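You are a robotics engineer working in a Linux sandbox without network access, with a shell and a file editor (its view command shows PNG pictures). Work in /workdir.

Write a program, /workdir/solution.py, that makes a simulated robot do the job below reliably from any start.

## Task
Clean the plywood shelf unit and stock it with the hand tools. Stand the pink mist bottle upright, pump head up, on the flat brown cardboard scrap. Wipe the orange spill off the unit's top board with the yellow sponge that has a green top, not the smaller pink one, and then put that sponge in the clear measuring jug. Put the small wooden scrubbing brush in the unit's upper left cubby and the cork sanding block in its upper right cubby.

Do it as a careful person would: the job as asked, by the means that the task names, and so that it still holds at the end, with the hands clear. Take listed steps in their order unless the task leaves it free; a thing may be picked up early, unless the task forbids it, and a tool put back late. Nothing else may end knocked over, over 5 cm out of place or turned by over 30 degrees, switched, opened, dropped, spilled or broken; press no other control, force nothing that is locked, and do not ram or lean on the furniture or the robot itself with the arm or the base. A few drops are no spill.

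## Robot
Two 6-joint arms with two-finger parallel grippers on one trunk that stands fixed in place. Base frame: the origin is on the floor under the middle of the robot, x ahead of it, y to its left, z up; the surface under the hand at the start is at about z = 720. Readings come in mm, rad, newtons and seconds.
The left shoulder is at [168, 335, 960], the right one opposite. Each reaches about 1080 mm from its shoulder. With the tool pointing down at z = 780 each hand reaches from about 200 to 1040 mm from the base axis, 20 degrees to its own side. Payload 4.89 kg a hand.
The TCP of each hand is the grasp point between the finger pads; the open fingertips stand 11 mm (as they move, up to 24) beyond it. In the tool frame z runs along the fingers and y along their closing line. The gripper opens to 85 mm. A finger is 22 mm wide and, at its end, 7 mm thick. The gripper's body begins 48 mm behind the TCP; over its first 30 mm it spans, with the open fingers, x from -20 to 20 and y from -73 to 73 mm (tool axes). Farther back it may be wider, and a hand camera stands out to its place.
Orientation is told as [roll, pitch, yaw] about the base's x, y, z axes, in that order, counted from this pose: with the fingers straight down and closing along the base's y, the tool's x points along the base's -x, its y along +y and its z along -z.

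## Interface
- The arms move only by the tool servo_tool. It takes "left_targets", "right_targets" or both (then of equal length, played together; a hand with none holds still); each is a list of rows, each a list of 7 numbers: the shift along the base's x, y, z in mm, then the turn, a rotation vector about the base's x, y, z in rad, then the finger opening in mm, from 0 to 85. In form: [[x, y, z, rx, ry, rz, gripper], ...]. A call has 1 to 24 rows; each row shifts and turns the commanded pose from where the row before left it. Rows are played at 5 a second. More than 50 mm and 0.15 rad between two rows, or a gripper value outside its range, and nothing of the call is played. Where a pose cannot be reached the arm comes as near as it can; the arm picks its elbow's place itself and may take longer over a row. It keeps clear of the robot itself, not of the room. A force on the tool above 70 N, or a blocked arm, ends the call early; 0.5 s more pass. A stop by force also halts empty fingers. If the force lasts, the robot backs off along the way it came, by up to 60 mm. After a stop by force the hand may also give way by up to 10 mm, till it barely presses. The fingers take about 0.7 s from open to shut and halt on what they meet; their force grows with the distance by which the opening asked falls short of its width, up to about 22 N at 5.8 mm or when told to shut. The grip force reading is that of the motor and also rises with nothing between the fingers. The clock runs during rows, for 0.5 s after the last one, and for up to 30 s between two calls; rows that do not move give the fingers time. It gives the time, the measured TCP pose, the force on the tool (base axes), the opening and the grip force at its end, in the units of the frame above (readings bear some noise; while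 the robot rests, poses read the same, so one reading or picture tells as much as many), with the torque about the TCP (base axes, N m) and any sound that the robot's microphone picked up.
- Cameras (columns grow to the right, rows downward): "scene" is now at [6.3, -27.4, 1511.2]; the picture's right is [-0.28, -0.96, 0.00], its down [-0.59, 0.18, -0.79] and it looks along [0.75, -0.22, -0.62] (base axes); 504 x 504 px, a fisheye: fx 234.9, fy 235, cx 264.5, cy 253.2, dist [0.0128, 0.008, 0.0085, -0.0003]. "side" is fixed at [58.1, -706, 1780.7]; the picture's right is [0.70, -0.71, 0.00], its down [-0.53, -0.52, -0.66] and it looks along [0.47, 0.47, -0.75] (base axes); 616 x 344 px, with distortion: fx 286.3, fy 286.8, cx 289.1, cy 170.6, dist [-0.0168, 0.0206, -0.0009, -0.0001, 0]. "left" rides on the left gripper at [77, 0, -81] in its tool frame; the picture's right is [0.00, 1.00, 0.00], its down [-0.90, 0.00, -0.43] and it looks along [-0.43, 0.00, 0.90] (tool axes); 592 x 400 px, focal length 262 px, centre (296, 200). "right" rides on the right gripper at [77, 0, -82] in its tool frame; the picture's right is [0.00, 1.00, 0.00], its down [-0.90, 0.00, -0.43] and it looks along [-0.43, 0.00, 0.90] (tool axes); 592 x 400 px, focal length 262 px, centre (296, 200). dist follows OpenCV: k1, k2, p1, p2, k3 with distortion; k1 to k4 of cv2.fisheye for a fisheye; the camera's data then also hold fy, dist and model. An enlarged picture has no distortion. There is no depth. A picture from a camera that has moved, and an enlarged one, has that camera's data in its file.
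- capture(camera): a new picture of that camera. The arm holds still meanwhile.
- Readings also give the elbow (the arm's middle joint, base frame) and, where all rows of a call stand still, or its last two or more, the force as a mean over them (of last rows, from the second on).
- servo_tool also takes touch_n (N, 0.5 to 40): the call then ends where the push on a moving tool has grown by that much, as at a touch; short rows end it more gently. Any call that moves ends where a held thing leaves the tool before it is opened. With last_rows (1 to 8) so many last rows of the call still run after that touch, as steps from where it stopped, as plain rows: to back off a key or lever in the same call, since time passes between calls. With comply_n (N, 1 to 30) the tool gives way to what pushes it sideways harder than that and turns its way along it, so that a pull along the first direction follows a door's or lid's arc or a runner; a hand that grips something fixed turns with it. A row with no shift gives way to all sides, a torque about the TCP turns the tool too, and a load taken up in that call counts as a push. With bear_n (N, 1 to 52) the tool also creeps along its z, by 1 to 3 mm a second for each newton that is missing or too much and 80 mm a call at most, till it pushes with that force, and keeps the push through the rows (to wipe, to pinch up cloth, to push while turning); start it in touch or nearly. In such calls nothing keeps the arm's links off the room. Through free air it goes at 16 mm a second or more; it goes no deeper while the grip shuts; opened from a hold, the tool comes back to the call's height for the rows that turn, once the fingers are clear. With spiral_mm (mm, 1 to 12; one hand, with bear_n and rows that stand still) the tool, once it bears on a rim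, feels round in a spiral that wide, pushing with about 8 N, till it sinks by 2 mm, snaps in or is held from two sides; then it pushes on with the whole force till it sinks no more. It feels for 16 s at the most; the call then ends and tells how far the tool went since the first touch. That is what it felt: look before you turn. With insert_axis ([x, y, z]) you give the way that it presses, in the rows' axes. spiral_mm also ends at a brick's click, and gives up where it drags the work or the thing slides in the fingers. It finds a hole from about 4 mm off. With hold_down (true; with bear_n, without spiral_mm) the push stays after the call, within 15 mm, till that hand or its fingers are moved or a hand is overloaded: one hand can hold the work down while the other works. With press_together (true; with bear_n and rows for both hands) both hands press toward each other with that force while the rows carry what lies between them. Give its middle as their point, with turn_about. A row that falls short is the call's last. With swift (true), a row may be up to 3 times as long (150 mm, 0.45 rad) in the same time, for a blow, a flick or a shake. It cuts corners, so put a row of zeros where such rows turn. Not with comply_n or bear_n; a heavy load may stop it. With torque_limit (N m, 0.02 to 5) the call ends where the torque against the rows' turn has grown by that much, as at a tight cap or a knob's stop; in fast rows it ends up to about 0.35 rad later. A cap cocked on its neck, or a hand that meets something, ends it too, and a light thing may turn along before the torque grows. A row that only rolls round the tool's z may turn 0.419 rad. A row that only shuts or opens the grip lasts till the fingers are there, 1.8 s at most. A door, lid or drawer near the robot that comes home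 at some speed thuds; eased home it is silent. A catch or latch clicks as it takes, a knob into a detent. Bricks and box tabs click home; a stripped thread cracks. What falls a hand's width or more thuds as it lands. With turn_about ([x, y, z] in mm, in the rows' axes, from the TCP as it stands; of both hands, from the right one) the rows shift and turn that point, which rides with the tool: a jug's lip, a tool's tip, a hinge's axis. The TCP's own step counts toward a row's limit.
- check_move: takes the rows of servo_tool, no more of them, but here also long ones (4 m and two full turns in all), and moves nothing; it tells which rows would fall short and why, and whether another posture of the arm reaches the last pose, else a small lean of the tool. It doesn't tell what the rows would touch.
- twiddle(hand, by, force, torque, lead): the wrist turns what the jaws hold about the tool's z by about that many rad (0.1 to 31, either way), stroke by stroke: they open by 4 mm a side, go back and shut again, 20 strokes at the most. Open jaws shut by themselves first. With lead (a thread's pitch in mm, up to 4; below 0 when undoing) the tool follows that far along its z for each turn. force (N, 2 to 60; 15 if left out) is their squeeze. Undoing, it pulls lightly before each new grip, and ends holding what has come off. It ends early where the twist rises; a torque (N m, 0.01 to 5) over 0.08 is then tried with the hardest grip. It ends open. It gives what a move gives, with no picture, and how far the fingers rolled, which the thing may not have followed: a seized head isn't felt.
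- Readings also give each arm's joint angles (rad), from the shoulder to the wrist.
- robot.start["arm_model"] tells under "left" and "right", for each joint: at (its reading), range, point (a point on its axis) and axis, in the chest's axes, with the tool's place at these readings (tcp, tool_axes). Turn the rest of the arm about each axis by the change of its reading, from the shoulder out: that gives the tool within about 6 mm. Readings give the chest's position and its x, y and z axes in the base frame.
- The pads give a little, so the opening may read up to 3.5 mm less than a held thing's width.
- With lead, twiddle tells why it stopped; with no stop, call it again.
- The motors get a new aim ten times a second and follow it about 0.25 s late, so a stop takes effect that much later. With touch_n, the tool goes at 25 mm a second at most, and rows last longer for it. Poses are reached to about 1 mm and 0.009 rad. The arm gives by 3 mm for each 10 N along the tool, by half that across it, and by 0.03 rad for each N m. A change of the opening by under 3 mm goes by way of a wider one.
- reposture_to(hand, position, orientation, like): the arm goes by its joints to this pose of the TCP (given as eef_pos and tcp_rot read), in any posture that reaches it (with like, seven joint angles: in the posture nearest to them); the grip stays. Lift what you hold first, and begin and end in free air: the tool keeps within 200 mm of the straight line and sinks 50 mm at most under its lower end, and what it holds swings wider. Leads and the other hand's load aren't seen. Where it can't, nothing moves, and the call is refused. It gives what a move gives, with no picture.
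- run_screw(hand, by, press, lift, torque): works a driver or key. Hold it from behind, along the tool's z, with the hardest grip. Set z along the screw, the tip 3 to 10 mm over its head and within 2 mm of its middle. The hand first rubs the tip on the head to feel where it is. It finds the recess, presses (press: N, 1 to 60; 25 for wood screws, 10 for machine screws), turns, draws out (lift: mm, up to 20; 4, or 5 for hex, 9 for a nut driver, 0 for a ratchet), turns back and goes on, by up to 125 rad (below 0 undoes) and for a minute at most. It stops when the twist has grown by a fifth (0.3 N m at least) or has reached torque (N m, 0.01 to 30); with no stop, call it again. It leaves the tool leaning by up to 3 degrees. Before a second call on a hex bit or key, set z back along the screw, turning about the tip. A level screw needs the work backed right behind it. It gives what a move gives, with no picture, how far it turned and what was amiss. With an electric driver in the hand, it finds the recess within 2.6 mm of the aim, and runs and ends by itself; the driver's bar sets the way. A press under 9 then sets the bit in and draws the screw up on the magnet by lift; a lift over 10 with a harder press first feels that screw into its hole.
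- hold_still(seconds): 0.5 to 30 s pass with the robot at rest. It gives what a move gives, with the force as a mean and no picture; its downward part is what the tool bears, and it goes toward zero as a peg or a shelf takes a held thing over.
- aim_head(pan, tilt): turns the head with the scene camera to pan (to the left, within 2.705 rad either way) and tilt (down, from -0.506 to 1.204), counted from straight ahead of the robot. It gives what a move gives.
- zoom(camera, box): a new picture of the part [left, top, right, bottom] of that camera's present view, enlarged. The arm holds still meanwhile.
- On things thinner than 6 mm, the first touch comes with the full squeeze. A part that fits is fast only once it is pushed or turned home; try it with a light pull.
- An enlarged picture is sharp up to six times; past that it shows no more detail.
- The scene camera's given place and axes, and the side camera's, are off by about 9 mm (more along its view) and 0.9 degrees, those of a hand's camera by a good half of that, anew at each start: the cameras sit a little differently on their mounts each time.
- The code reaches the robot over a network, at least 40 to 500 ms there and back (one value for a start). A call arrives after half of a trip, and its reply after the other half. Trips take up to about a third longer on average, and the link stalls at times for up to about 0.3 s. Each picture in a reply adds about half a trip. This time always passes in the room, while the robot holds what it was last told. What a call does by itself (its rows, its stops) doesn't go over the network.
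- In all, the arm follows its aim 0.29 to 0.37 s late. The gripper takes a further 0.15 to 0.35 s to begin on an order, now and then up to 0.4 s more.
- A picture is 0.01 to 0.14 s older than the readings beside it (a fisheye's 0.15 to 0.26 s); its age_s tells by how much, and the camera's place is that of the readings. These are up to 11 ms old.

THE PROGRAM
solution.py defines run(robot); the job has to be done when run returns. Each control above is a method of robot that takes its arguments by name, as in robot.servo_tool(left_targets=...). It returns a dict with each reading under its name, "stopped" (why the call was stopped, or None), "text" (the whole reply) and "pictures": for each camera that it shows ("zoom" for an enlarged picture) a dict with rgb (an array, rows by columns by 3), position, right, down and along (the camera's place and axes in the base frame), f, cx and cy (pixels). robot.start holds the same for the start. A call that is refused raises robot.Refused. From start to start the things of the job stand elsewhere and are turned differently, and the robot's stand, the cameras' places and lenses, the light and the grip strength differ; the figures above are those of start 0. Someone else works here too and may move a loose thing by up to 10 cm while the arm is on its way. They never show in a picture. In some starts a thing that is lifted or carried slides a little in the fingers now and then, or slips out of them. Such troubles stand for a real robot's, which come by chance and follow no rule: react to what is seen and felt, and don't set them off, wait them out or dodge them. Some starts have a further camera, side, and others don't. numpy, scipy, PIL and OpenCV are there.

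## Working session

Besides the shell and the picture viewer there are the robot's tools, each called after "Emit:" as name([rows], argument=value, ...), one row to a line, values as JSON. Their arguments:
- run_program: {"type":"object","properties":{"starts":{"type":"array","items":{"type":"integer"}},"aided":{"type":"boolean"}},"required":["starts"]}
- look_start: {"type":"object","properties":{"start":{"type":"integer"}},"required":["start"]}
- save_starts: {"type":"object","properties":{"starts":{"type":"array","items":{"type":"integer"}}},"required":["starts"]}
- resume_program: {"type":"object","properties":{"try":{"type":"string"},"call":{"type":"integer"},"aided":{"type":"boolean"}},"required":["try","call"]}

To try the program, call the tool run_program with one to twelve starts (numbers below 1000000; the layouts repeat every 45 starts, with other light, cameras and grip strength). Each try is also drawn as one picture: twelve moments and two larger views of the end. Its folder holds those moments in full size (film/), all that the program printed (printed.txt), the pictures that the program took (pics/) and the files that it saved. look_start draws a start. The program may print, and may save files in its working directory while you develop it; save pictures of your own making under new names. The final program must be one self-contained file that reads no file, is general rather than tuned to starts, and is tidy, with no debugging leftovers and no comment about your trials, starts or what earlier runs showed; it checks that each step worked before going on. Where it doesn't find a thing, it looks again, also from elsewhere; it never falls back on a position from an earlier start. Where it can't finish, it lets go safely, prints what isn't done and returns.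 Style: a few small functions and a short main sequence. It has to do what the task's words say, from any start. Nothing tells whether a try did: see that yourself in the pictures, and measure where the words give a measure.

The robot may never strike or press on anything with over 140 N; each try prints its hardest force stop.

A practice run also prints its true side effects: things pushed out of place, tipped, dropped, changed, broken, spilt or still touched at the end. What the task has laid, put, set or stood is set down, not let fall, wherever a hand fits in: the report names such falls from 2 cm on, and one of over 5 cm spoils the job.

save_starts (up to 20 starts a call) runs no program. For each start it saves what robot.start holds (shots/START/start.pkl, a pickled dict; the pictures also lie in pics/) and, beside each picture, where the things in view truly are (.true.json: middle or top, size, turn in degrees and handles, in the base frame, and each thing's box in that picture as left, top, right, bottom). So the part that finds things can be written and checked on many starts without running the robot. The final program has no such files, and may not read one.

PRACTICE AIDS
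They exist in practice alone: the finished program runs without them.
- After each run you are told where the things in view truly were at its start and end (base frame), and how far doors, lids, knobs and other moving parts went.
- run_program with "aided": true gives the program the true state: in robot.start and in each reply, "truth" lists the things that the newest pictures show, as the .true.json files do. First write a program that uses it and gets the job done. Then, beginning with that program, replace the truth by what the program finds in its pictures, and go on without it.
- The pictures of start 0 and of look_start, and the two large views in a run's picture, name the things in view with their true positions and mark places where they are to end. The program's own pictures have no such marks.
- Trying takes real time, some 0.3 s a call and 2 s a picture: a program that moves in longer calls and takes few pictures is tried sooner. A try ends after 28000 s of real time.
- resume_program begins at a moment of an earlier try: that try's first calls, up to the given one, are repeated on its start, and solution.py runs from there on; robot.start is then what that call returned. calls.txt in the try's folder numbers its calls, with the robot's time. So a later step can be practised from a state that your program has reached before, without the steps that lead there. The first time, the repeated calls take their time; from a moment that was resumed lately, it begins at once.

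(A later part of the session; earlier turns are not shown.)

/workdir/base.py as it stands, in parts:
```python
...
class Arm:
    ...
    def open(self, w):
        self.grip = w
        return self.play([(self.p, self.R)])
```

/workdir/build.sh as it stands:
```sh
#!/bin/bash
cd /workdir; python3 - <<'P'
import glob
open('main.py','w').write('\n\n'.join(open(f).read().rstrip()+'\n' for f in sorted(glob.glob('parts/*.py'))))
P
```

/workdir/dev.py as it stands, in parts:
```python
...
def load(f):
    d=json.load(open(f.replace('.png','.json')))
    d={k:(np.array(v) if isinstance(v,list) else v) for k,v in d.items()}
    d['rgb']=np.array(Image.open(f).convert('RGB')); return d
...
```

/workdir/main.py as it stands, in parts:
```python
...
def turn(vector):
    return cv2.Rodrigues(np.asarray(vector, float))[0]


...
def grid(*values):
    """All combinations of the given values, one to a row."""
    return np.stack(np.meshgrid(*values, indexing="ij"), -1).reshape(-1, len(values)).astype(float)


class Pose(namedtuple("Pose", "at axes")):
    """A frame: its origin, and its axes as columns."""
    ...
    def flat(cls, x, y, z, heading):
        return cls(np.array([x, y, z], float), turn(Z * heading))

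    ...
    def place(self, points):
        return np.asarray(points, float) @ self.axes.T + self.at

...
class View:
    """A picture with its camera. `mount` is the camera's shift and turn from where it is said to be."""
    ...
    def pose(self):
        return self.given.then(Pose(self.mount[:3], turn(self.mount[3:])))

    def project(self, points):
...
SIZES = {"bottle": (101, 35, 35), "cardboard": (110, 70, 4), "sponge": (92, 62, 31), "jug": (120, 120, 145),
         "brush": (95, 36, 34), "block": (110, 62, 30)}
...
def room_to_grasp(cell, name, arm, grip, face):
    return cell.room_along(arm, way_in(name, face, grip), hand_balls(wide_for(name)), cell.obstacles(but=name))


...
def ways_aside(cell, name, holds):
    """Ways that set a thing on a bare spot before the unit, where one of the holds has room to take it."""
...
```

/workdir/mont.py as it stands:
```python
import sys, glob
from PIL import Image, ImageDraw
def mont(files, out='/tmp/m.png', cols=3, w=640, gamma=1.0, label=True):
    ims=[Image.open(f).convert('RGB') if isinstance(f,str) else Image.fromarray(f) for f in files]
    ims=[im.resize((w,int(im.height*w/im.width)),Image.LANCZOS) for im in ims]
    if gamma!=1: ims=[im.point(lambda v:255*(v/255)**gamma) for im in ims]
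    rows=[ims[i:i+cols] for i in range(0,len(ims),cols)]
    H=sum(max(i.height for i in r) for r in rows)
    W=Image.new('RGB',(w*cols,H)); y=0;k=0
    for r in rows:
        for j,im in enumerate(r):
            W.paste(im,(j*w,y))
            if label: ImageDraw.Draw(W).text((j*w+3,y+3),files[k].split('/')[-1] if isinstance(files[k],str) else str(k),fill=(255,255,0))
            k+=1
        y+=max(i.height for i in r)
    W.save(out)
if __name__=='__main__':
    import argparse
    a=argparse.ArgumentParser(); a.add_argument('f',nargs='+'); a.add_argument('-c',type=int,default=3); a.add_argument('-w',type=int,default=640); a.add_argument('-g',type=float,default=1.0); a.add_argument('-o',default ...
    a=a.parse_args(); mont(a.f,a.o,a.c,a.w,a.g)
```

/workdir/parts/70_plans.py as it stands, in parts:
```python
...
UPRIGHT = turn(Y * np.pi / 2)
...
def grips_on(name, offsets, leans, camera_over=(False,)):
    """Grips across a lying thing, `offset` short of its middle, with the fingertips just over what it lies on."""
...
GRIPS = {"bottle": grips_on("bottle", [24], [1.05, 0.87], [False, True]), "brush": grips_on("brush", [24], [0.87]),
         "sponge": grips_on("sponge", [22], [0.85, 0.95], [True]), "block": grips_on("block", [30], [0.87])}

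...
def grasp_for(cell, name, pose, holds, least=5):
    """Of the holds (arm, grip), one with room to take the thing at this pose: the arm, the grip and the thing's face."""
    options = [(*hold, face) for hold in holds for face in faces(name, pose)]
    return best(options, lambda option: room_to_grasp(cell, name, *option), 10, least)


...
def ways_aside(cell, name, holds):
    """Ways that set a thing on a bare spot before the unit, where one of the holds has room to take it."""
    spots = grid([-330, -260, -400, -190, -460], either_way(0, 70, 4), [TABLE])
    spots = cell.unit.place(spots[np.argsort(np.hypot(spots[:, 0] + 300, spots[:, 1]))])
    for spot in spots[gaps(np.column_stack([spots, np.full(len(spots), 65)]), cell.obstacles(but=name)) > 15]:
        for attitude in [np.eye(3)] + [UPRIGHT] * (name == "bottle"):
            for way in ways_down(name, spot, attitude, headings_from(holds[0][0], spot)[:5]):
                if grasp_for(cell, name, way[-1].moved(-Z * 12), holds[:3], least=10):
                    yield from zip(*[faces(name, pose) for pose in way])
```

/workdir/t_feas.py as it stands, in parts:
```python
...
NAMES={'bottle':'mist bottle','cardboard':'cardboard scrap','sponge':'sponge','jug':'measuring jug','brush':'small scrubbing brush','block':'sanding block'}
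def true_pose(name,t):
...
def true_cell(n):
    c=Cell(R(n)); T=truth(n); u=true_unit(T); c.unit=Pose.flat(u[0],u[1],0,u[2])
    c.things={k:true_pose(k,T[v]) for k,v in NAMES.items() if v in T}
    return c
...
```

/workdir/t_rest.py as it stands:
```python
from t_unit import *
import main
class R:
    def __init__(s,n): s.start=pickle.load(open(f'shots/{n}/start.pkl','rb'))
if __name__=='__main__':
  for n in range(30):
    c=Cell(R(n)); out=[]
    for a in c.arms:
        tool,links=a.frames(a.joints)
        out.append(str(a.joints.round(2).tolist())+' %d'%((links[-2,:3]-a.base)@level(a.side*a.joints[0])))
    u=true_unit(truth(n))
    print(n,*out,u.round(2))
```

Emit:
run_program(starts=[1,3,5,6,7,11], aided=true)

```text
start 1: the program ran to its end; ended at 409 s after 186 calls; force stops 0; side effects: sanding block is still touched; picture: runs/017_start1/film.png
truly, at the start (base frame, mm): mist bottle middle [969.0, 131.0, 966.0], turned -91.0 degrees; cardboard scrap middle [622.0, 178.0, 722.0], turned -177.0 degrees; sponge middle [498.0, -72.0, 736.0]; measuring jug middle [572.0, -405.0, 792.0], turned -6.0 degrees; small scrubbing brush middle [499.0, 105.0, 737.0], turned -64.0 degrees; upper left cubby top [1040.0, 87.0, 949.0], turned -90.0 degrees; sanding block middle [619.0, -22.0, 735.0], turned 152.0 degrees; upper right cubby top [1040.0, -116.0, 949.0], turned -90.0 degrees
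truly, at the end (base frame, mm): mist bottle middle [622.0, 178.0, 778.0], turned 67.0 degrees; cardboard scrap middle [622.0, 178.0, 722.0], turned -178.0 degrees; sponge middle [473.0, 59.0, 736.0]; measuring jug middle [572.0, -405.0, 792.0], turned -6.0 degrees; small scrubbing brush middle [964.0, 88.0, 966.0], turned 0.0 degrees; upper left cubby top [1040.0, 87.0, 949.0], turned -90.0 degrees; sanding block middle [784.0, -117.0, 1005.0], turned 0.0 degrees; upper right cubby top [1040.0, -116.0, 949.0], turned -90.0 degrees; thin top board middle [1040.0, -12.0, 1114.0], turned -90.0 degrees; plywood shelf unit middle [1042.0, -12.0, 951.0], turned -90.0 degrees; striped rag middle [967.0, -77.0, 755.0], its own corners [[893.0, -34.0, 731.0], [959.0, -175.0, 739.0], [967.0, -74.0, 739.0], [920.0, 11.0, 739.0]], 27% lying open; mist button middle [622.0, 178.0, 860.0], slid to -0.0 (shut 0.0, open 5.0); pump head middle [622.0, 178.0, 792.0], turned 67.0 degrees; plywood drawer middle [1021.0, 113.0, 777.0], slid to 0.0 (shut 0.0, open 190.0)
truly, parts that move: mist button slides from 0 (shut) to 5 (open) mm: -0 at the start, -0 to -0 on the way, -0 at the end; plywood drawer slides from 0 (shut) to 190 (open) mm: 0 at the start, 0 to 0 on the way, 0 at the end
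 40:bot [0, 0, 0] t90 34mm 28N 53:bot [2, 0, 1] t90 35mm 29N 55:bot [2, 0, 1] t89 35mm 28N 59:bot [1, 0, 1] t0 35mm 29N 63:bot [1, 0, 1] t0 35mm 29N65 bottle done
 78:spo [0, 0, -4] 27mm 18N 80:spo [0, 1, -11] 26mm 15N 83:spo [-1, 0, -11] 26mm 15N 86:spo [-1, 0, -8] 26mm 16N93 moved sponge [ 0. -0. -9.]
 99:spo [4, 1, -4] 26mm 16N 101:spo [5, 0, -9] 25mm 13N 104:spo [5, -1, -9] 25mm 13N 107:spo [4, 0, -6] 26mm 15N114 wipe done
 117:spo [5, 0, -10] 25mm 13N123 sponge done
124 moved sponge [-103.   -4.  149.]
 137:bru [1, 0, 0] t0 36mm 29N 139:bru [1, 0, 0] t0 36mm 29N 142:bru [0, 0, 0] t0 36mm 29N 145:bru [0, 0, 0] t0 36mm 29N147 brush done
  [154] heard: thud
  [158] stopped in row 3 (right hand): the force on the tool changed by as much as was asked; the commanded pose now lies on the row's line, as far along as the tool got
158 block TROUBLE reaching for the block: stopped in row 3 (right hand): the force on the tool changed by as much as was asked; the commanded pose now lies on the row's line, as far along as the tool got
165 moved block [-74.  47.  19.]
 176:blo [2, 0, 1] t22 62mm 29N 178:blo [2, 0, 1] t22 62mm 29N 182:blo [2, 0, 1] t21 62mm 29N  [183] stopped in row 9 (right hand): the force on the tool changed by as much as was asked; the commanded pose now lies on the row's line, as far along as the tool got
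183 block TROUBLE bringing the block to its place: stopped in row 9 (right hand): the force on the tool changed by as much as was asked; the commanded pose now lies on the row's line, as far along as the tool got
{'name': 'sanding block', 'centre': [943.0, -115.0, 980.0], 'size': [110.0, 62.0, 30.0], 'yaw': 0.0, 'tilt': 19, 'foot_top_z': [948.0, 1012.0]}

start 3: the program ran to its end; ended at 367 s after 166 calls; force stops 0; side effects: none; picture: runs/017_start3/film.png
truly, at the start (base frame, mm): mist bottle middle [778.0, -522.0, 966.0], turned -136.0 degrees; cardboard scrap middle [605.0, -69.0, 722.0], turned -146.0 degrees; sponge middle [320.0, -529.0, 736.0]; measuring jug middle [0.0, -692.0, 792.0], turned 145.0 degrees; small scrubbing brush middle [395.0, -252.0, 737.0], turned 134.0 degrees; upper left cubby top [797.0, -603.0, 949.0], turned -135.0 degrees; sanding block middle [430.0, -402.0, 735.0], turned 71.0 degrees; upper right cubby top [653.0, -747.0, 949.0], turned -135.0 degrees; thin top board middle [726.0, -673.0, 1114.0], turned -135.0 degrees; mist button middle [721.0, -462.0, 966.0], slid to -0.0 (shut 0.0, open 5.0); pump head middle [768.0, -512.0, 966.0], turned -136.0 degrees
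truly, at the end (base frame, mm): mist bottle middle [606.0, -69.0, 778.0], turned 123.0 degrees; cardboard scrap middle [605.0, -69.0, 722.0], turned -146.0 degrees; sponge middle [510.0, -286.0, 753.0]; measuring jug middle [0.0, -692.0, 792.0], turned 145.0 degrees; small scrubbing brush middle [746.0, -549.0, 966.0], turned 135.0 degrees; upper left cubby top [797.0, -603.0, 949.0], turned -135.0 degrees; sanding block middle [607.0, -698.0, 964.0], turned 136.0 degrees; upper right cubby top [653.0, -747.0, 949.0], turned -135.0 degrees; thin top board middle [726.0, -673.0, 1114.0], turned -135.0 degrees; plywood shelf unit middle [728.0, -675.0, 951.0], turned -135.0 degrees; striped rag middle [629.0, -667.0, 755.0], its own corners [[608.0, -584.0, 731.0], [555.0, -731.0, 739.0], [631.0, -665.0, 739.0], [658.0, -572.0, 739.0]], 27% lying open; plywood drawer middle [802.0, -571.0, 777.0], slid to 0.0 (shut 0.0, open 190.0)
truly, parts that move: mist button slides from 0 (shut) to 5 (open) mm: -0 at the start, -0 to -0 on the way, -0 at the end; plywood drawer slides from 0 (shut) to 190 (open) mm: 0 at the start, 0 to 0 on the way, 0 at the end; spray cleaner trigger turns from 0 (shut) to 20 (open) degrees: -0 at the start, -0 to -0 on the way, -0 at the end
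 39:bot [0, 0, 1] t90 35mm 42N 52:bot [0, 0, -1] t90 35mm 43N 54:bot [-1, 0, -1] t90 35mm 42N 58:bot [0, 0, -1] t0 35mm 43N 62:bot [0, 0, 0] t0 35mm 42N64 bottle done
 76:spo [4, 0, -3] 24mm 19N 78:spo [5, 0, -11] 24mm 14N 83:spo [5, 0, -11] 24mm 14N 86:spo [4, 0, -6] 24mm 16N93 wipe done
 99:spo [5, 0, -11] 24mm 14N105 sponge done
106 moved sponge [ 17. 103. 147.]
113 moved brush [ 37. -40.   0.]
122 moved brush [  8. -15.   0.]
 133:bru [4, 0, -1] t0 36mm 43N 135:bru [4, 0, -1] t0 36mm 43N 138:bru [4, 0, -3] t2 36mm 43N 141:bru [3, 0, -4] t4 36mm 42N143 brush done
 154:blo [1, 0, -1] t0 62mm 43N 156:blo [1, 0, 0] t1 62mm 43N 160:blo [1, 1, -4] t3 62mm 42N 163:blo [0, 0, -6] t5 62mm 42N165 block done
166 moved block [  0.   0. -10.]

start 5: the program ran to its end; ended at 346 s after 167 calls; force stops 0; side effects: none; picture: runs/017_start5/film.png
truly, at the start (base frame, mm): mist bottle middle [592.0, 1061.0, 966.0], turned -46.0 degrees; cardboard scrap middle [22.0, 887.0, 722.0], turned 69.0 degrees; sponge middle [423.0, 644.0, 736.0]; measuring jug middle [677.0, 225.0, 792.0], turned 79.0 degrees; small scrubbing brush middle [343.0, 573.0, 737.0], turned 141.0 degrees; upper left cubby top [673.0, 1080.0, 949.0], turned -45.0 degrees; sanding block middle [492.0, 538.0, 735.0], turned -117.0 degrees; upper right cubby top [817.0, 936.0, 949.0], turned -45.0 degrees
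truly, at the end (base frame, mm): mist bottle middle [24.0, 885.0, 778.0], turned -175.0 degrees; cardboard scrap middle [21.0, 887.0, 722.0], turned 69.0 degrees; sponge middle [364.0, 547.0, 753.0]; measuring jug middle [677.0, 225.0, 792.0], turned 79.0 degrees; small scrubbing brush middle [353.0, 498.0, 737.0], turned 140.0 degrees; upper left cubby top [673.0, 1080.0, 949.0], turned -45.0 degrees; sanding block middle [768.0, 888.0, 964.0], turned -135.0 degrees; upper right cubby top [817.0, 936.0, 949.0], turned -45.0 degrees; thin top board middle [743.0, 1009.0, 1114.0], turned -45.0 degrees; plywood shelf unit middle [745.0, 1012.0, 951.0], turned -45.0 degrees; striped rag middle [738.0, 912.0, 755.0], its own corners [[655.0, 891.0, 731.0], [802.0, 838.0, 739.0], [736.0, 914.0, 739.0], [642.0, 941.0, 739.0]], 27% lying open; plywood drawer middle [641.0, 1085.0, 777.0], slid to 0.0 (shut 0.0, open 190.0)
truly, parts that move: mist button slides from 0 (shut) to 5 (open) mm: -0 at the start, -0 to -0 on the way, -0 at the end; plywood drawer slides from 0 (shut) to 190 (open) mm: 0 at the start, 0 to 0 on the way, 0 at the end
 40:bot [2, -1, 0] t90 35mm 36N 53:bot [1, 0, 1] t90 35mm 36N 55:bot [1, 0, 1] t90 35mm 36N 59:bot [1, 1, 0] t0 35mm 36N 63:bot [1, 1, 1] t0 35mm 36N65 bottle done
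 77:spo [3, 0, -3] 25mm 18N 79:spo [4, 0, -10] 24mm 14N 83:spo [5, 0, -10] 24mm 13N 86:spo [4, 0, -6] 24mm 16N93 wipe done
 97:spo [5, 1, -11] 24mm 13N103 sponge done
104 moved sponge [-96.  35. 151.]
111 moved brush [ 33. -28.   0.]
120 moved brush [11. -9.  0.]
  [121] stopped in row 6 (left hand): the held thing left the tool; the commanded pose is now the measured one
  [129] stopped in row 3 (left hand): the force on the tool changed by as much as was asked; the commanded pose now lies on the row's line, as far along as the tool got
129 brush TROUBLE reaching for the brush: stopped in row 3 (left hand): the force on the tool changed by as much as was asked; the commanded pose now lies on the row's line, as far along as the tool got
136 moved brush [-28. -31.   0.]
  [143] stopped in row 3 (left hand): the force on the tool changed by as much as was asked; the commanded pose now lies on the row's line, as far along as the tool got
143 brush TROUBLE reaching for the brush: stopped in row 3 (left hand): the force on the tool changed by as much as was asked; the commanded pose now lies on the row's line, as far along as the tool got
 156:blo [0, 0, -2] t0 62mm 36N 158:blo [0, 0, -5] t5 62mm 36N 161:blo [0, 0, -10] t10 62mm 36N 164:blo [0, 0, -6] t0 62mm 36N166 block done

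start 6: the program ran to its end; ended at 421 s after 197 calls; force stops 0; side effects: sanding block is still touched; picture: runs/017_start6/film.png
truly, at the start (base frame, mm): mist bottle middle [919.0, 181.0, 966.0], turned -91.0 degrees; cardboard scrap middle [484.0, 461.0, 722.0], turned -89.0 degrees; sponge middle [383.0, -179.0, 736.0]; measuring jug middle [560.0, -135.0, 792.0], turned -87.0 degrees; small scrubbing brush middle [456.0, 108.0, 737.0], turned 54.0 degrees; upper left cubby top [990.0, 137.0, 949.0], turned -90.0 degrees; sanding block middle [337.0, 17.0, 735.0], turned -13.0 degrees; upper right cubby top [990.0, -66.0, 949.0], turned -90.0 degrees
truly, at the end (base frame, mm): mist bottle middle [483.0, 461.0, 778.0], turned 155.0 degrees; cardboard scrap middle [484.0, 461.0, 722.0], turned -89.0 degrees; sponge middle [353.0, 96.0, 736.0]; measuring jug middle [560.0, -135.0, 792.0], turned -87.0 degrees; small scrubbing brush middle [915.0, 135.0, 966.0], turned 180.0 degrees; upper left cubby top [990.0, 137.0, 949.0], turned -90.0 degrees; sanding block middle [336.0, 18.0, 904.0], turned -13.0 degrees; upper right cubby top [990.0, -66.0, 949.0], turned -90.0 degrees
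truly, parts that move: mist button slides from 0 (shut) to 5 (open) mm: -0 at the start, -0 to -0 on the way, -0 at the end; plywood drawer slides from 0 (shut) to 190 (open) mm: 0 at the start, 0 to 0 on the way, 0 at the end
 43:bot [0, 0, 2] t90 35mm 24N 59:bot [1, 0, 1] t90 35mm 24N 61:bot [1, 0, 1] t90 35mm 24N 65:bot [1, 0, 1] t1 35mm 24N 69:bot [1, 0, 2] t1 35mm 24N71 bottle done
 82:spo [0, 0, -2] 28mm 17N 84:spo [0, 0, -8] 28mm 14N 88:spo [0, 0, -9] 28mm 14N 91:spo [0, 0, -5] 28mm 15N 104:spo [3, 0, -3] 27mm 15N 106:spo [4, 0, -8] 26mm 13N 109:spo [4, 0, -9] 26mm 13N 112:spo [5, 0, -4] 26mm 14N119 wipe done
 124:spo [5, 0, -8] 26mm 13N130 sponge done
131 moved sponge [-74.  78. 152.]
138 moved brush [-20. -26.   0.]
147 moved brush [ -3. -18.   0.]
156 moved brush [ 2. -9.  0.]
 167:bru [0, 0, 0] t0 36mm 24N 169:bru [0, 0, -4] t3 36mm 23N 173:bru [1, 0, -4] t3 36mm 23N 176:bru [1, 0, -3] t3 36mm 23N178 brush done
185 moved block [-4. -8.  0.]
 191:blo [0, 0, -1] t0 62mm 24N 193:blo [-1, 0, -1] t1 62mm 24N193 block TROUBLE there is no clear way for the block
{'name': 'sanding block', 'centre': [336.0, 18.0, 904.0], 'size': [110.0, 62.0, 30.0], 'yaw': -13.0, 'tilt': 0, 'foot_top_z': [889.0, 920.0]}
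195 block TROUBLE there is no clear way for the block
{'name': 'sanding block', 'centre': [336.0, 18.0, 904.0], 'size': [110.0, 62.0, 30.0], 'yaw': -13.0, 'tilt': 0, 'foot_top_z': [889.0, 920.0]}

start 7: the program ran to its end; ended at 311 s after 139 calls; force stops 0; side effects: small brush is still touched; sponge is still touched; picture: runs/017_start7/film.png
truly, at the start (base frame, mm): mist bottle middle [769.0, 631.0, 966.0], turned -91.0 degrees; cardboard scrap middle [285.0, 911.0, 722.0], turned 161.0 degrees; sponge middle [459.0, 256.0, 736.0]; measuring jug middle [258.0, 52.0, 792.0], turned 32.0 degrees; small scrubbing brush middle [375.0, 629.0, 737.0], turned -1.0 degrees; upper left cubby top [840.0, 587.0, 949.0], turned -90.0 degrees; sanding block middle [453.0, 439.0, 735.0], turned -31.0 degrees; upper right cubby top [840.0, 384.0, 949.0], turned -90.0 degrees
truly, at the end (base frame, mm): mist bottle middle [287.0, 915.0, 778.0], turned 155.0 degrees; cardboard scrap middle [285.0, 911.0, 722.0], turned 161.0 degrees; sponge middle [506.0, 536.0, 931.0]; measuring jug middle [258.0, 52.0, 792.0], turned 32.0 degrees; small scrubbing brush middle [511.0, 556.0, 897.0], turned 77.0 degrees; upper left cubby top [840.0, 587.0, 949.0], turned -90.0 degrees; sanding block middle [453.0, 439.0, 735.0], turned -31.0 degrees; upper right cubby top [840.0, 384.0, 949.0], turned -90.0 degrees; striped rag middle [767.0, 423.0, 755.0], its own corners [[693.0, 466.0, 731.0], [759.0, 325.0, 739.0], [767.0, 425.0, 739.0], [720.0, 511.0, 739.0]], 27% lying open; plywood shelf unit middle [843.0, 487.0, 951.0], turned -90.0 degrees; plywood drawer middle [821.0, 613.0, 777.0], slid to 0.0 (shut 0.0, open 190.0); thin top board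 middle [840.0, 487.0, 1114.0], turned -90.0 degrees; mist button middle [287.0, 915.0, 860.0], slid to -0.0 (shut 0.0, open 5.0); pump head middle [287.0, 915.0, 792.0], turned 155.0 degrees
truly, parts that move: mist button slides from 0 (shut) to 5 (open) mm: -0 at the start, -0 to -0 on the way, -0 at the end; plywood drawer slides from 0 (shut) to 190 (open) mm: 0 at the start, 0 to 0 on the way, 0 at the end; spray cleaner trigger turns from 0 (shut) to 20 (open) degrees: -0 at the start, -0 to -0 on the way, -0 at the end
 40:bot [0, 0, -1] t90 35mm 24N 53:bot [1, 0, 0] t90 35mm 25N 55:bot [1, 0, 0] t90 35mm 24N 59:bot [3, 0, -3] t1 35mm 24N 63:bot [3, 0, -2] t1 35mm 23N65 bottle done
 78:spo [2, 0, -2] 27mm 16N 80:spo [4, 0, -8] 26mm 12N 85:spo [4, 1, -9] 26mm 12N 88:spo [4, 1, -5] 27mm 14N95 wipe done
 99:spo [3, 0, -9] 26mm 13N105 sponge done
106 moved sponge [-41.  83. 159.]
  [113] stopped in row 3 (left hand): the force on the tool changed by as much as was asked; the commanded pose now lies on the row's line, as far along as the tool got
113 brush TROUBLE reaching for the brush: stopped in row 3 (left hand): the force on the tool changed by as much as was asked; the commanded pose now lies on the row's line, as far along as the tool got
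120 moved brush [-22.   0.   0.]
 126:bru [2, 0, -3] t0 42mm 20N 128:bru [2, 0, -17] t0 36mm 24N 131:bru [2, 0, -17] t0 36mm 23N  [132] stopped in row 8 (left hand): the force on the tool changed by as much as was asked; the commanded pose now lies on the row's line, as far along as the tool got
132 brush TROUBLE bringing the brush to its place: stopped in row 8 (left hand): the force on the tool changed by as much as was asked; the commanded pose now lies on the row's line, as far along as the tool got
{'name': 'small scrubbing brush', 'centre': [512.0, 560.0, 737.0], 'size': [95.0, 36.0, 34.0], 'yaw': 77.0, 'tilt': 0, 'foot_top_z': [720.0, 754.0]}
135 block TROUBLE there is no clear way for the brush
{'name': 'small scrubbing brush', 'centre': [511.0, 556.0, 897.0], 'size': [95.0, 36.0, 34.0], 'yaw': 77.0, 'tilt': 0, 'foot_top_z': [880.0, 914.0]}
137 block TROUBLE there is no clear way for the brush
{'name': 'small scrubbing brush', 'centre': [511.0, 556.0, 897.0], 'size': [95.0, 36.0, 34.0], 'yaw': 77.0, 'tilt': 0, 'foot_top_z': [880.0, 914.0]}

start 11: the program ran to its end; ended at 457 s after 213 calls; force stops 0; side effects: sponge is still touched; picture: runs/017_start11/film.png
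truly, at the start (base frame, mm): mist bottle middle [969.0, 331.0, 966.0], turned -91.0 degrees; cardboard scrap middle [535.0, 584.0, 722.0], turned -158.0 degrees; sponge middle [444.0, -216.0, 736.0]; measuring jug middle [432.0, -360.0, 792.0], turned 16.0 degrees; small scrubbing brush middle [378.0, 275.0, 737.0], turned -33.0 degrees; upper left cubby top [1040.0, 287.0, 949.0], turned -90.0 degrees; sanding block middle [480.0, 159.0, 735.0], turned 39.0 degrees; upper right cubby top [1040.0, 84.0, 949.0], turned -90.0 degrees
truly, at the end (base frame, mm): mist bottle middle [536.0, 585.0, 778.0], turned 139.0 degrees; cardboard scrap middle [535.0, 584.0, 722.0], turned -158.0 degrees; sponge middle [290.0, -309.0, 1415.0]; measuring jug middle [432.0, -360.0, 792.0], turned 16.0 degrees; small scrubbing brush middle [966.0, 287.0, 966.0], turned 1.0 degrees; upper left cubby top [1040.0, 287.0, 949.0], turned -90.0 degrees; sanding block middle [973.0, 85.0, 964.0], turned 1.0 degrees; upper right cubby top [1040.0, 84.0, 949.0], turned -90.0 degrees; thin top board middle [1040.0, 187.0, 1114.0], turned -90.0 degrees; plywood shelf unit middle [1043.0, 187.0, 951.0], turned -90.0 degrees; striped rag middle [967.0, 123.0, 755.0], its own corners [[893.0, 166.0, 731.0], [959.0, 25.0, 739.0], [967.0, 125.0, 739.0], [920.0, 211.0, 739.0]], 27% lying open; plywood drawer middle [1021.0, 313.0, 777.0], slid to 0.0 (shut 0.0, open 190.0)
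truly, parts that move: mist button slides from 0 (shut) to 5 (open) mm: -0 at the start, -0 to -0 on the way, -0 at the end; plywood drawer slides from 0 (shut) to 190 (open) mm: 0 at the start, 0 to 0 on the way, 0 at the end; spray cleaner trigger turns from 0 (shut) to 20 (open) degrees: -0 at the start, -0 to -0 on the way, -0 at the end
 40:bot [0, 1, 1] t90 35mm 33N 53:bot [-2, 0, 1] t90 35mm 32N 55:bot [-3, 0, 2] t90 35mm 33N 59:bot [-1, 0, 0] t2 35mm 33N 63:bot [0, 0, 0] t2 35mm 32N65 bottle done
 76:spo [1, 1, -5] 25mm 18N 78:spo [2, 0, -12] 25mm 15N 81:spo [1, 0, -12] 25mm 14N 84:spo [1, 0, -8] 25mm 16N91 moved sponge [-1.  2. -9.]
 97:spo [2, 0, -4] 25mm 17N 99:spo [3, 1, -10] 24mm 14N 104:spo [4, 0, -10] 24mm 13N 107:spo [3, -1, -6] 25mm 14N114 wipe done
 119:spo [4, 0, -11] 24mm 12N 122:spo [3, 0, -6] 24mm 14N130 moved sponge [ 0. -0. -8.]
 136:spo [3, 0, -6] 25mm 17N 138:spo [5, 0, -11] 25mm 12N 141:spo [6, 0, -12] 25mm 12N147 sponge done
148 moved sponge [-100.  -17.  149.]
 161:bru [1, 0, 0] t0 35mm 33N 163:bru [1, 0, 0] t0 35mm 33N 166:bru [0, 0, -4] t1 35mm 33N 169:bru [1, -1, -4] t0 35mm 33N 181:bru [2, -1, 0] t0 36mm 32N 183:bru [2, 0, 0] t0 36mm 33N 186:bru [1, 0, 0] t0 36mm 33N 189:bru [2, 0, 0] t0 36mm 33N191 brush done
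 202:blo [0, 0, 0] t0 62mm 33N 204:blo [1, 0, 0] t0 62mm 32N 207:blo [1, 0, 0] t0 62mm 33N 210:blo [1, 0, 0] t0 62mm 32N212 block done
```

```bash
cd /workdir && python3 - <<'E'
import pickle,glob; from mont import mont
ims=[]
for n in (1,3,5,6):
    r=pickle.load(open(f'runs/017_start{n}/rec.pkl','rb'))['rec']
    k=[i for i,x in enumerate(r) if x['asked'] and x['asked'][0][0]=='jug'][-1]
    ims+=[r[i]['pic']['rgb'] for i in (k-2,k,k+1)]
    print(r[k+1]['arms'][0][2],r[k+1]['arms'][1][2],r[k+1]['truth']['sponge'])
mont(ims,cols=6,w=320)
E
```

```text
53.0 61.8 {'name': 'sponge', 'centre': [454.0, -407.0, 973.0], 'corners': [[472.0, -436.0, 1005.0], [470.0, -375.0, 1006.0], [436.0, -376.0, 939.0], [438.0, -439.0, 942.0]], 'top_z': 1021.0}
85.2 62.2 {'name': 'sponge', 'centre': [29.0, -598.0, 970.0], 'corners': [[57.0, -620.0, 1003.0], [62.0, -588.0, 935.0], [0.0, -576.0, 938.0], [-5.0, -607.0, 977.0]], 'top_z': 1018.0}
62.4 85.0 {'name': 'sponge', 'centre': [578.0, 246.0, 975.0], 'corners': [[603.0, 270.0, 1008.0], [573.0, 280.0, 941.0], [553.0, 221.0, 943.0], [584.0, 212.0, 1008.0]], 'top_z': 1023.0}
62.3 53.7 {'name': 'sponge', 'centre': [486.0, -42.0, 974.0], 'corners': [[522.0, -35.0, 1005.0], [496.0, -6.0, 944.0], [450.0, -49.0, 942.0], [477.0, -77.0, 1006.0]], 'top_z': 1022.0}
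```

View /tmp/m.png

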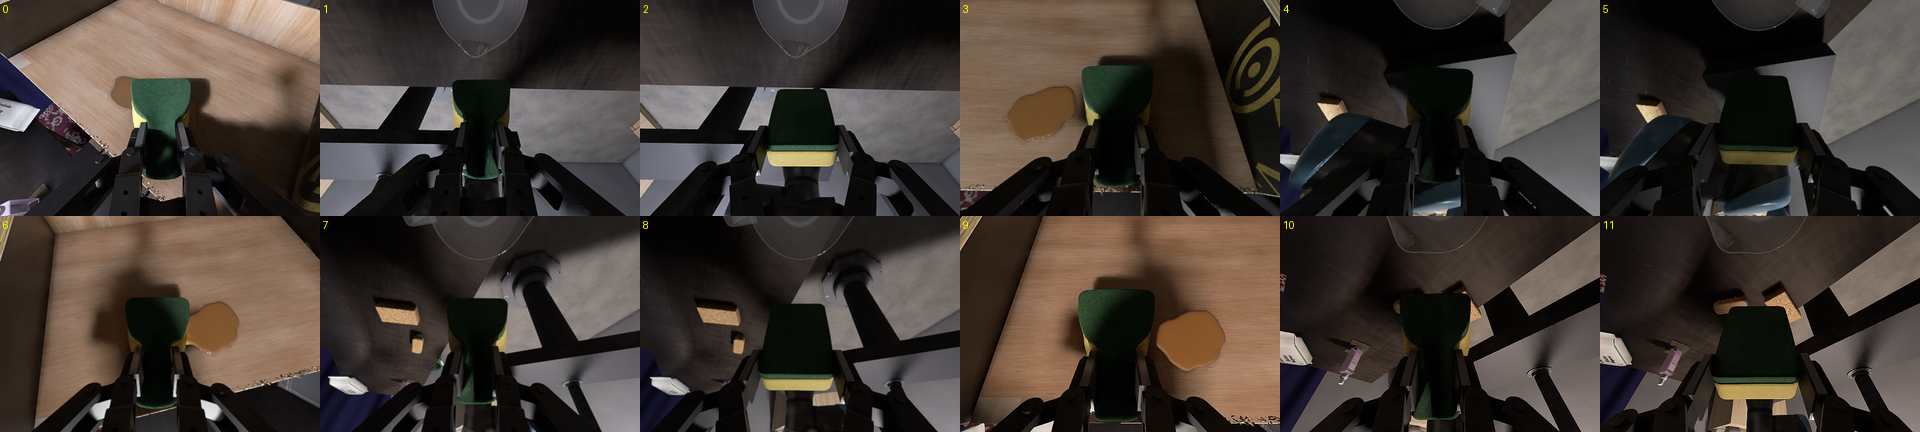

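```bash
cd /workdir
python3 - <<'E'
from t_feas import *
r=pickle.load(open('runs/017_start6/rec.pkl','rb')); x=[x for x in r['rec'] if 'things' in x][-1]
c=true_cell(6); c.unit=Pose(*r['unit']); c.things={k:Pose(*v) for k,v in x['things'].items()}
print({k:v.at.round() for k,v in c.things.items()})
holds=[(a,GRIPS['block'][0]) for a in c.arms[::-1]]
print(len(list(ways_aside(c,'block',holds))))
print([round(room_to_grasp(c,'block',*holds[0],Pose.flat(500,-350,735,h)),1) for h in (0,.5,1)])
print(GRIPS['block'][0].at)
E
```

```text
{'cardboard': array([484., 461., 722.]), 'bottle': array([483., 461., 779.]), 'jug': array([ 559., -120.,  792.]), 'sponge': array([ 560., -120.,  822.]), 'brush': array([914., 135., 971.])}
0
[-inf, -inf, np.float64(9.7)]
[-30.           0.           7.66942097]
```

```bash
cd /workdir && python3 - <<'E'
p='parts/70_plans.py'; s=open(p).read()
s=s.replace('grips_on("block", [30], [0.87])','grips_on("block", [26], [0.85])').replace("holds[:3], least=10)","holds[:3], least=9)").replace("room_to_grasp(cell, name, *option), 10, least)","room_to_grasp(cell, name, *option), 9, least)")
open(p,'w').write(s)
E
./build.sh; cat > data.py <<'E'
from t_feas import *
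def tpose(name,t):
    if name=='bottle' and t['tilt']<45: return Pose(np.array([*t['centre'][:2],t['foot_top_z'][0]+50.5]),turn(Z*np.radians(t['yaw']))@UPRIGHT)
    return true_pose(name,t)
def records(pattern):
    for d in sorted(glob.glob(f'runs/{pattern}')):
        try: r=pickle.load(open(d+'/rec.pkl','rb'))
        except FileNotFoundError: continue
        for i,x in enumerate(r['rec']):
            if x.get('tag')=='head': continue
            if isinstance(x['truth'],list): x['truth']={t['name']:t for t in x['truth']}; x['asked']=[(k,None) for k in NAMES]
            x['id']='%s:%d'%(d[5:].replace('_start','/'),i); x['view']=View(x['pic'],r['mounts'][x['cam']]); x['unit']=Pose(*r['unit']); x['mounts']=r['mounts']
            yield x
def crop(x,pts,img=None,size=300,pad=14):
    px=x['view'].project(pts); c=(px.min(0)+px.max(0))/2; h=(px.max(0)-px.min(0)).max()/2+pad; k=size/2/h
    M=np.array([[k,0,size/2-k*c[0]],[0,k,size/2-k*c[1]]])
    a=cv2.warpAffine(x['pic']['rgb'] if img is None else img,M,(size,size),flags=cv2.INTER_CUBIC)
    return a,lambda p:p*k+M[:,2]
def poly(a,px,col=(0,255,0),closed=True): cv2.polylines(a,[np.round(np.clip(px,-3000,3000)*8).astype(np.int32)],closed,col,1,cv2.LINE_AA,3)
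E
python3 - <<'E'
from data import *
from mont import mont
R_=list(records('01[67]_*')); ims=[]
for name in ('brush','block','sponge','bottle','jug'):
    c=[]
    for x in R_:
        t=x['truth'].get(NAMES[name])
        if not t or x['held'] and x['held'][0]==name or name!='bottle' and t['centre'][2]>(740 if name!='jug' else 800): continue
        p=tpose(name,t); pts=p.place(grid([-.5,.5],[-.5,.5],[-.5,.5])*SIZES[name]); px=x['view'].project(pts)
        if px.min()<0 or px[:,0].max()>592 or px[:,1].max()>260: continue
        d=np.linalg.norm(p.at-x['view'].pose.at); side=abs((x['view'].pose.at-p.at)@p.axes[:,1])/d
        c.append((d*(1.3-side),x,p,pts))
    c.sort(key=lambda e:e[0]); seen=set(); k=0
    for d,x,p,pts in c:
        key=x['id'].split(':')[0]
        if key in seen: continue
        seen.add(key); a,f=crop(x,pts,size=370); a=(255*(a/255)**.75).astype(np.uint8)
        if name=='jug':
            t=np.linspace(0,6.28,40)
            for r,z in ((60,72.5),(42,-72.5)): poly(a,f(x['view'].project(p.place(np.c_[r*np.cos(t),r*np.sin(t),0*t+z]))))
        else:
            for z in (-.5,.5): poly(a,f(x['view'].project(p.place(np.array([[-.5,-.5,z],[.5,-.5,z],[.5,.5,z],[-.5,.5,z]])*SIZES[name]))))
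        ims.append(a); k+=1
        if k==5: break
mont(ims,cols=5,w=370)
E
```

```text
(no output)
```

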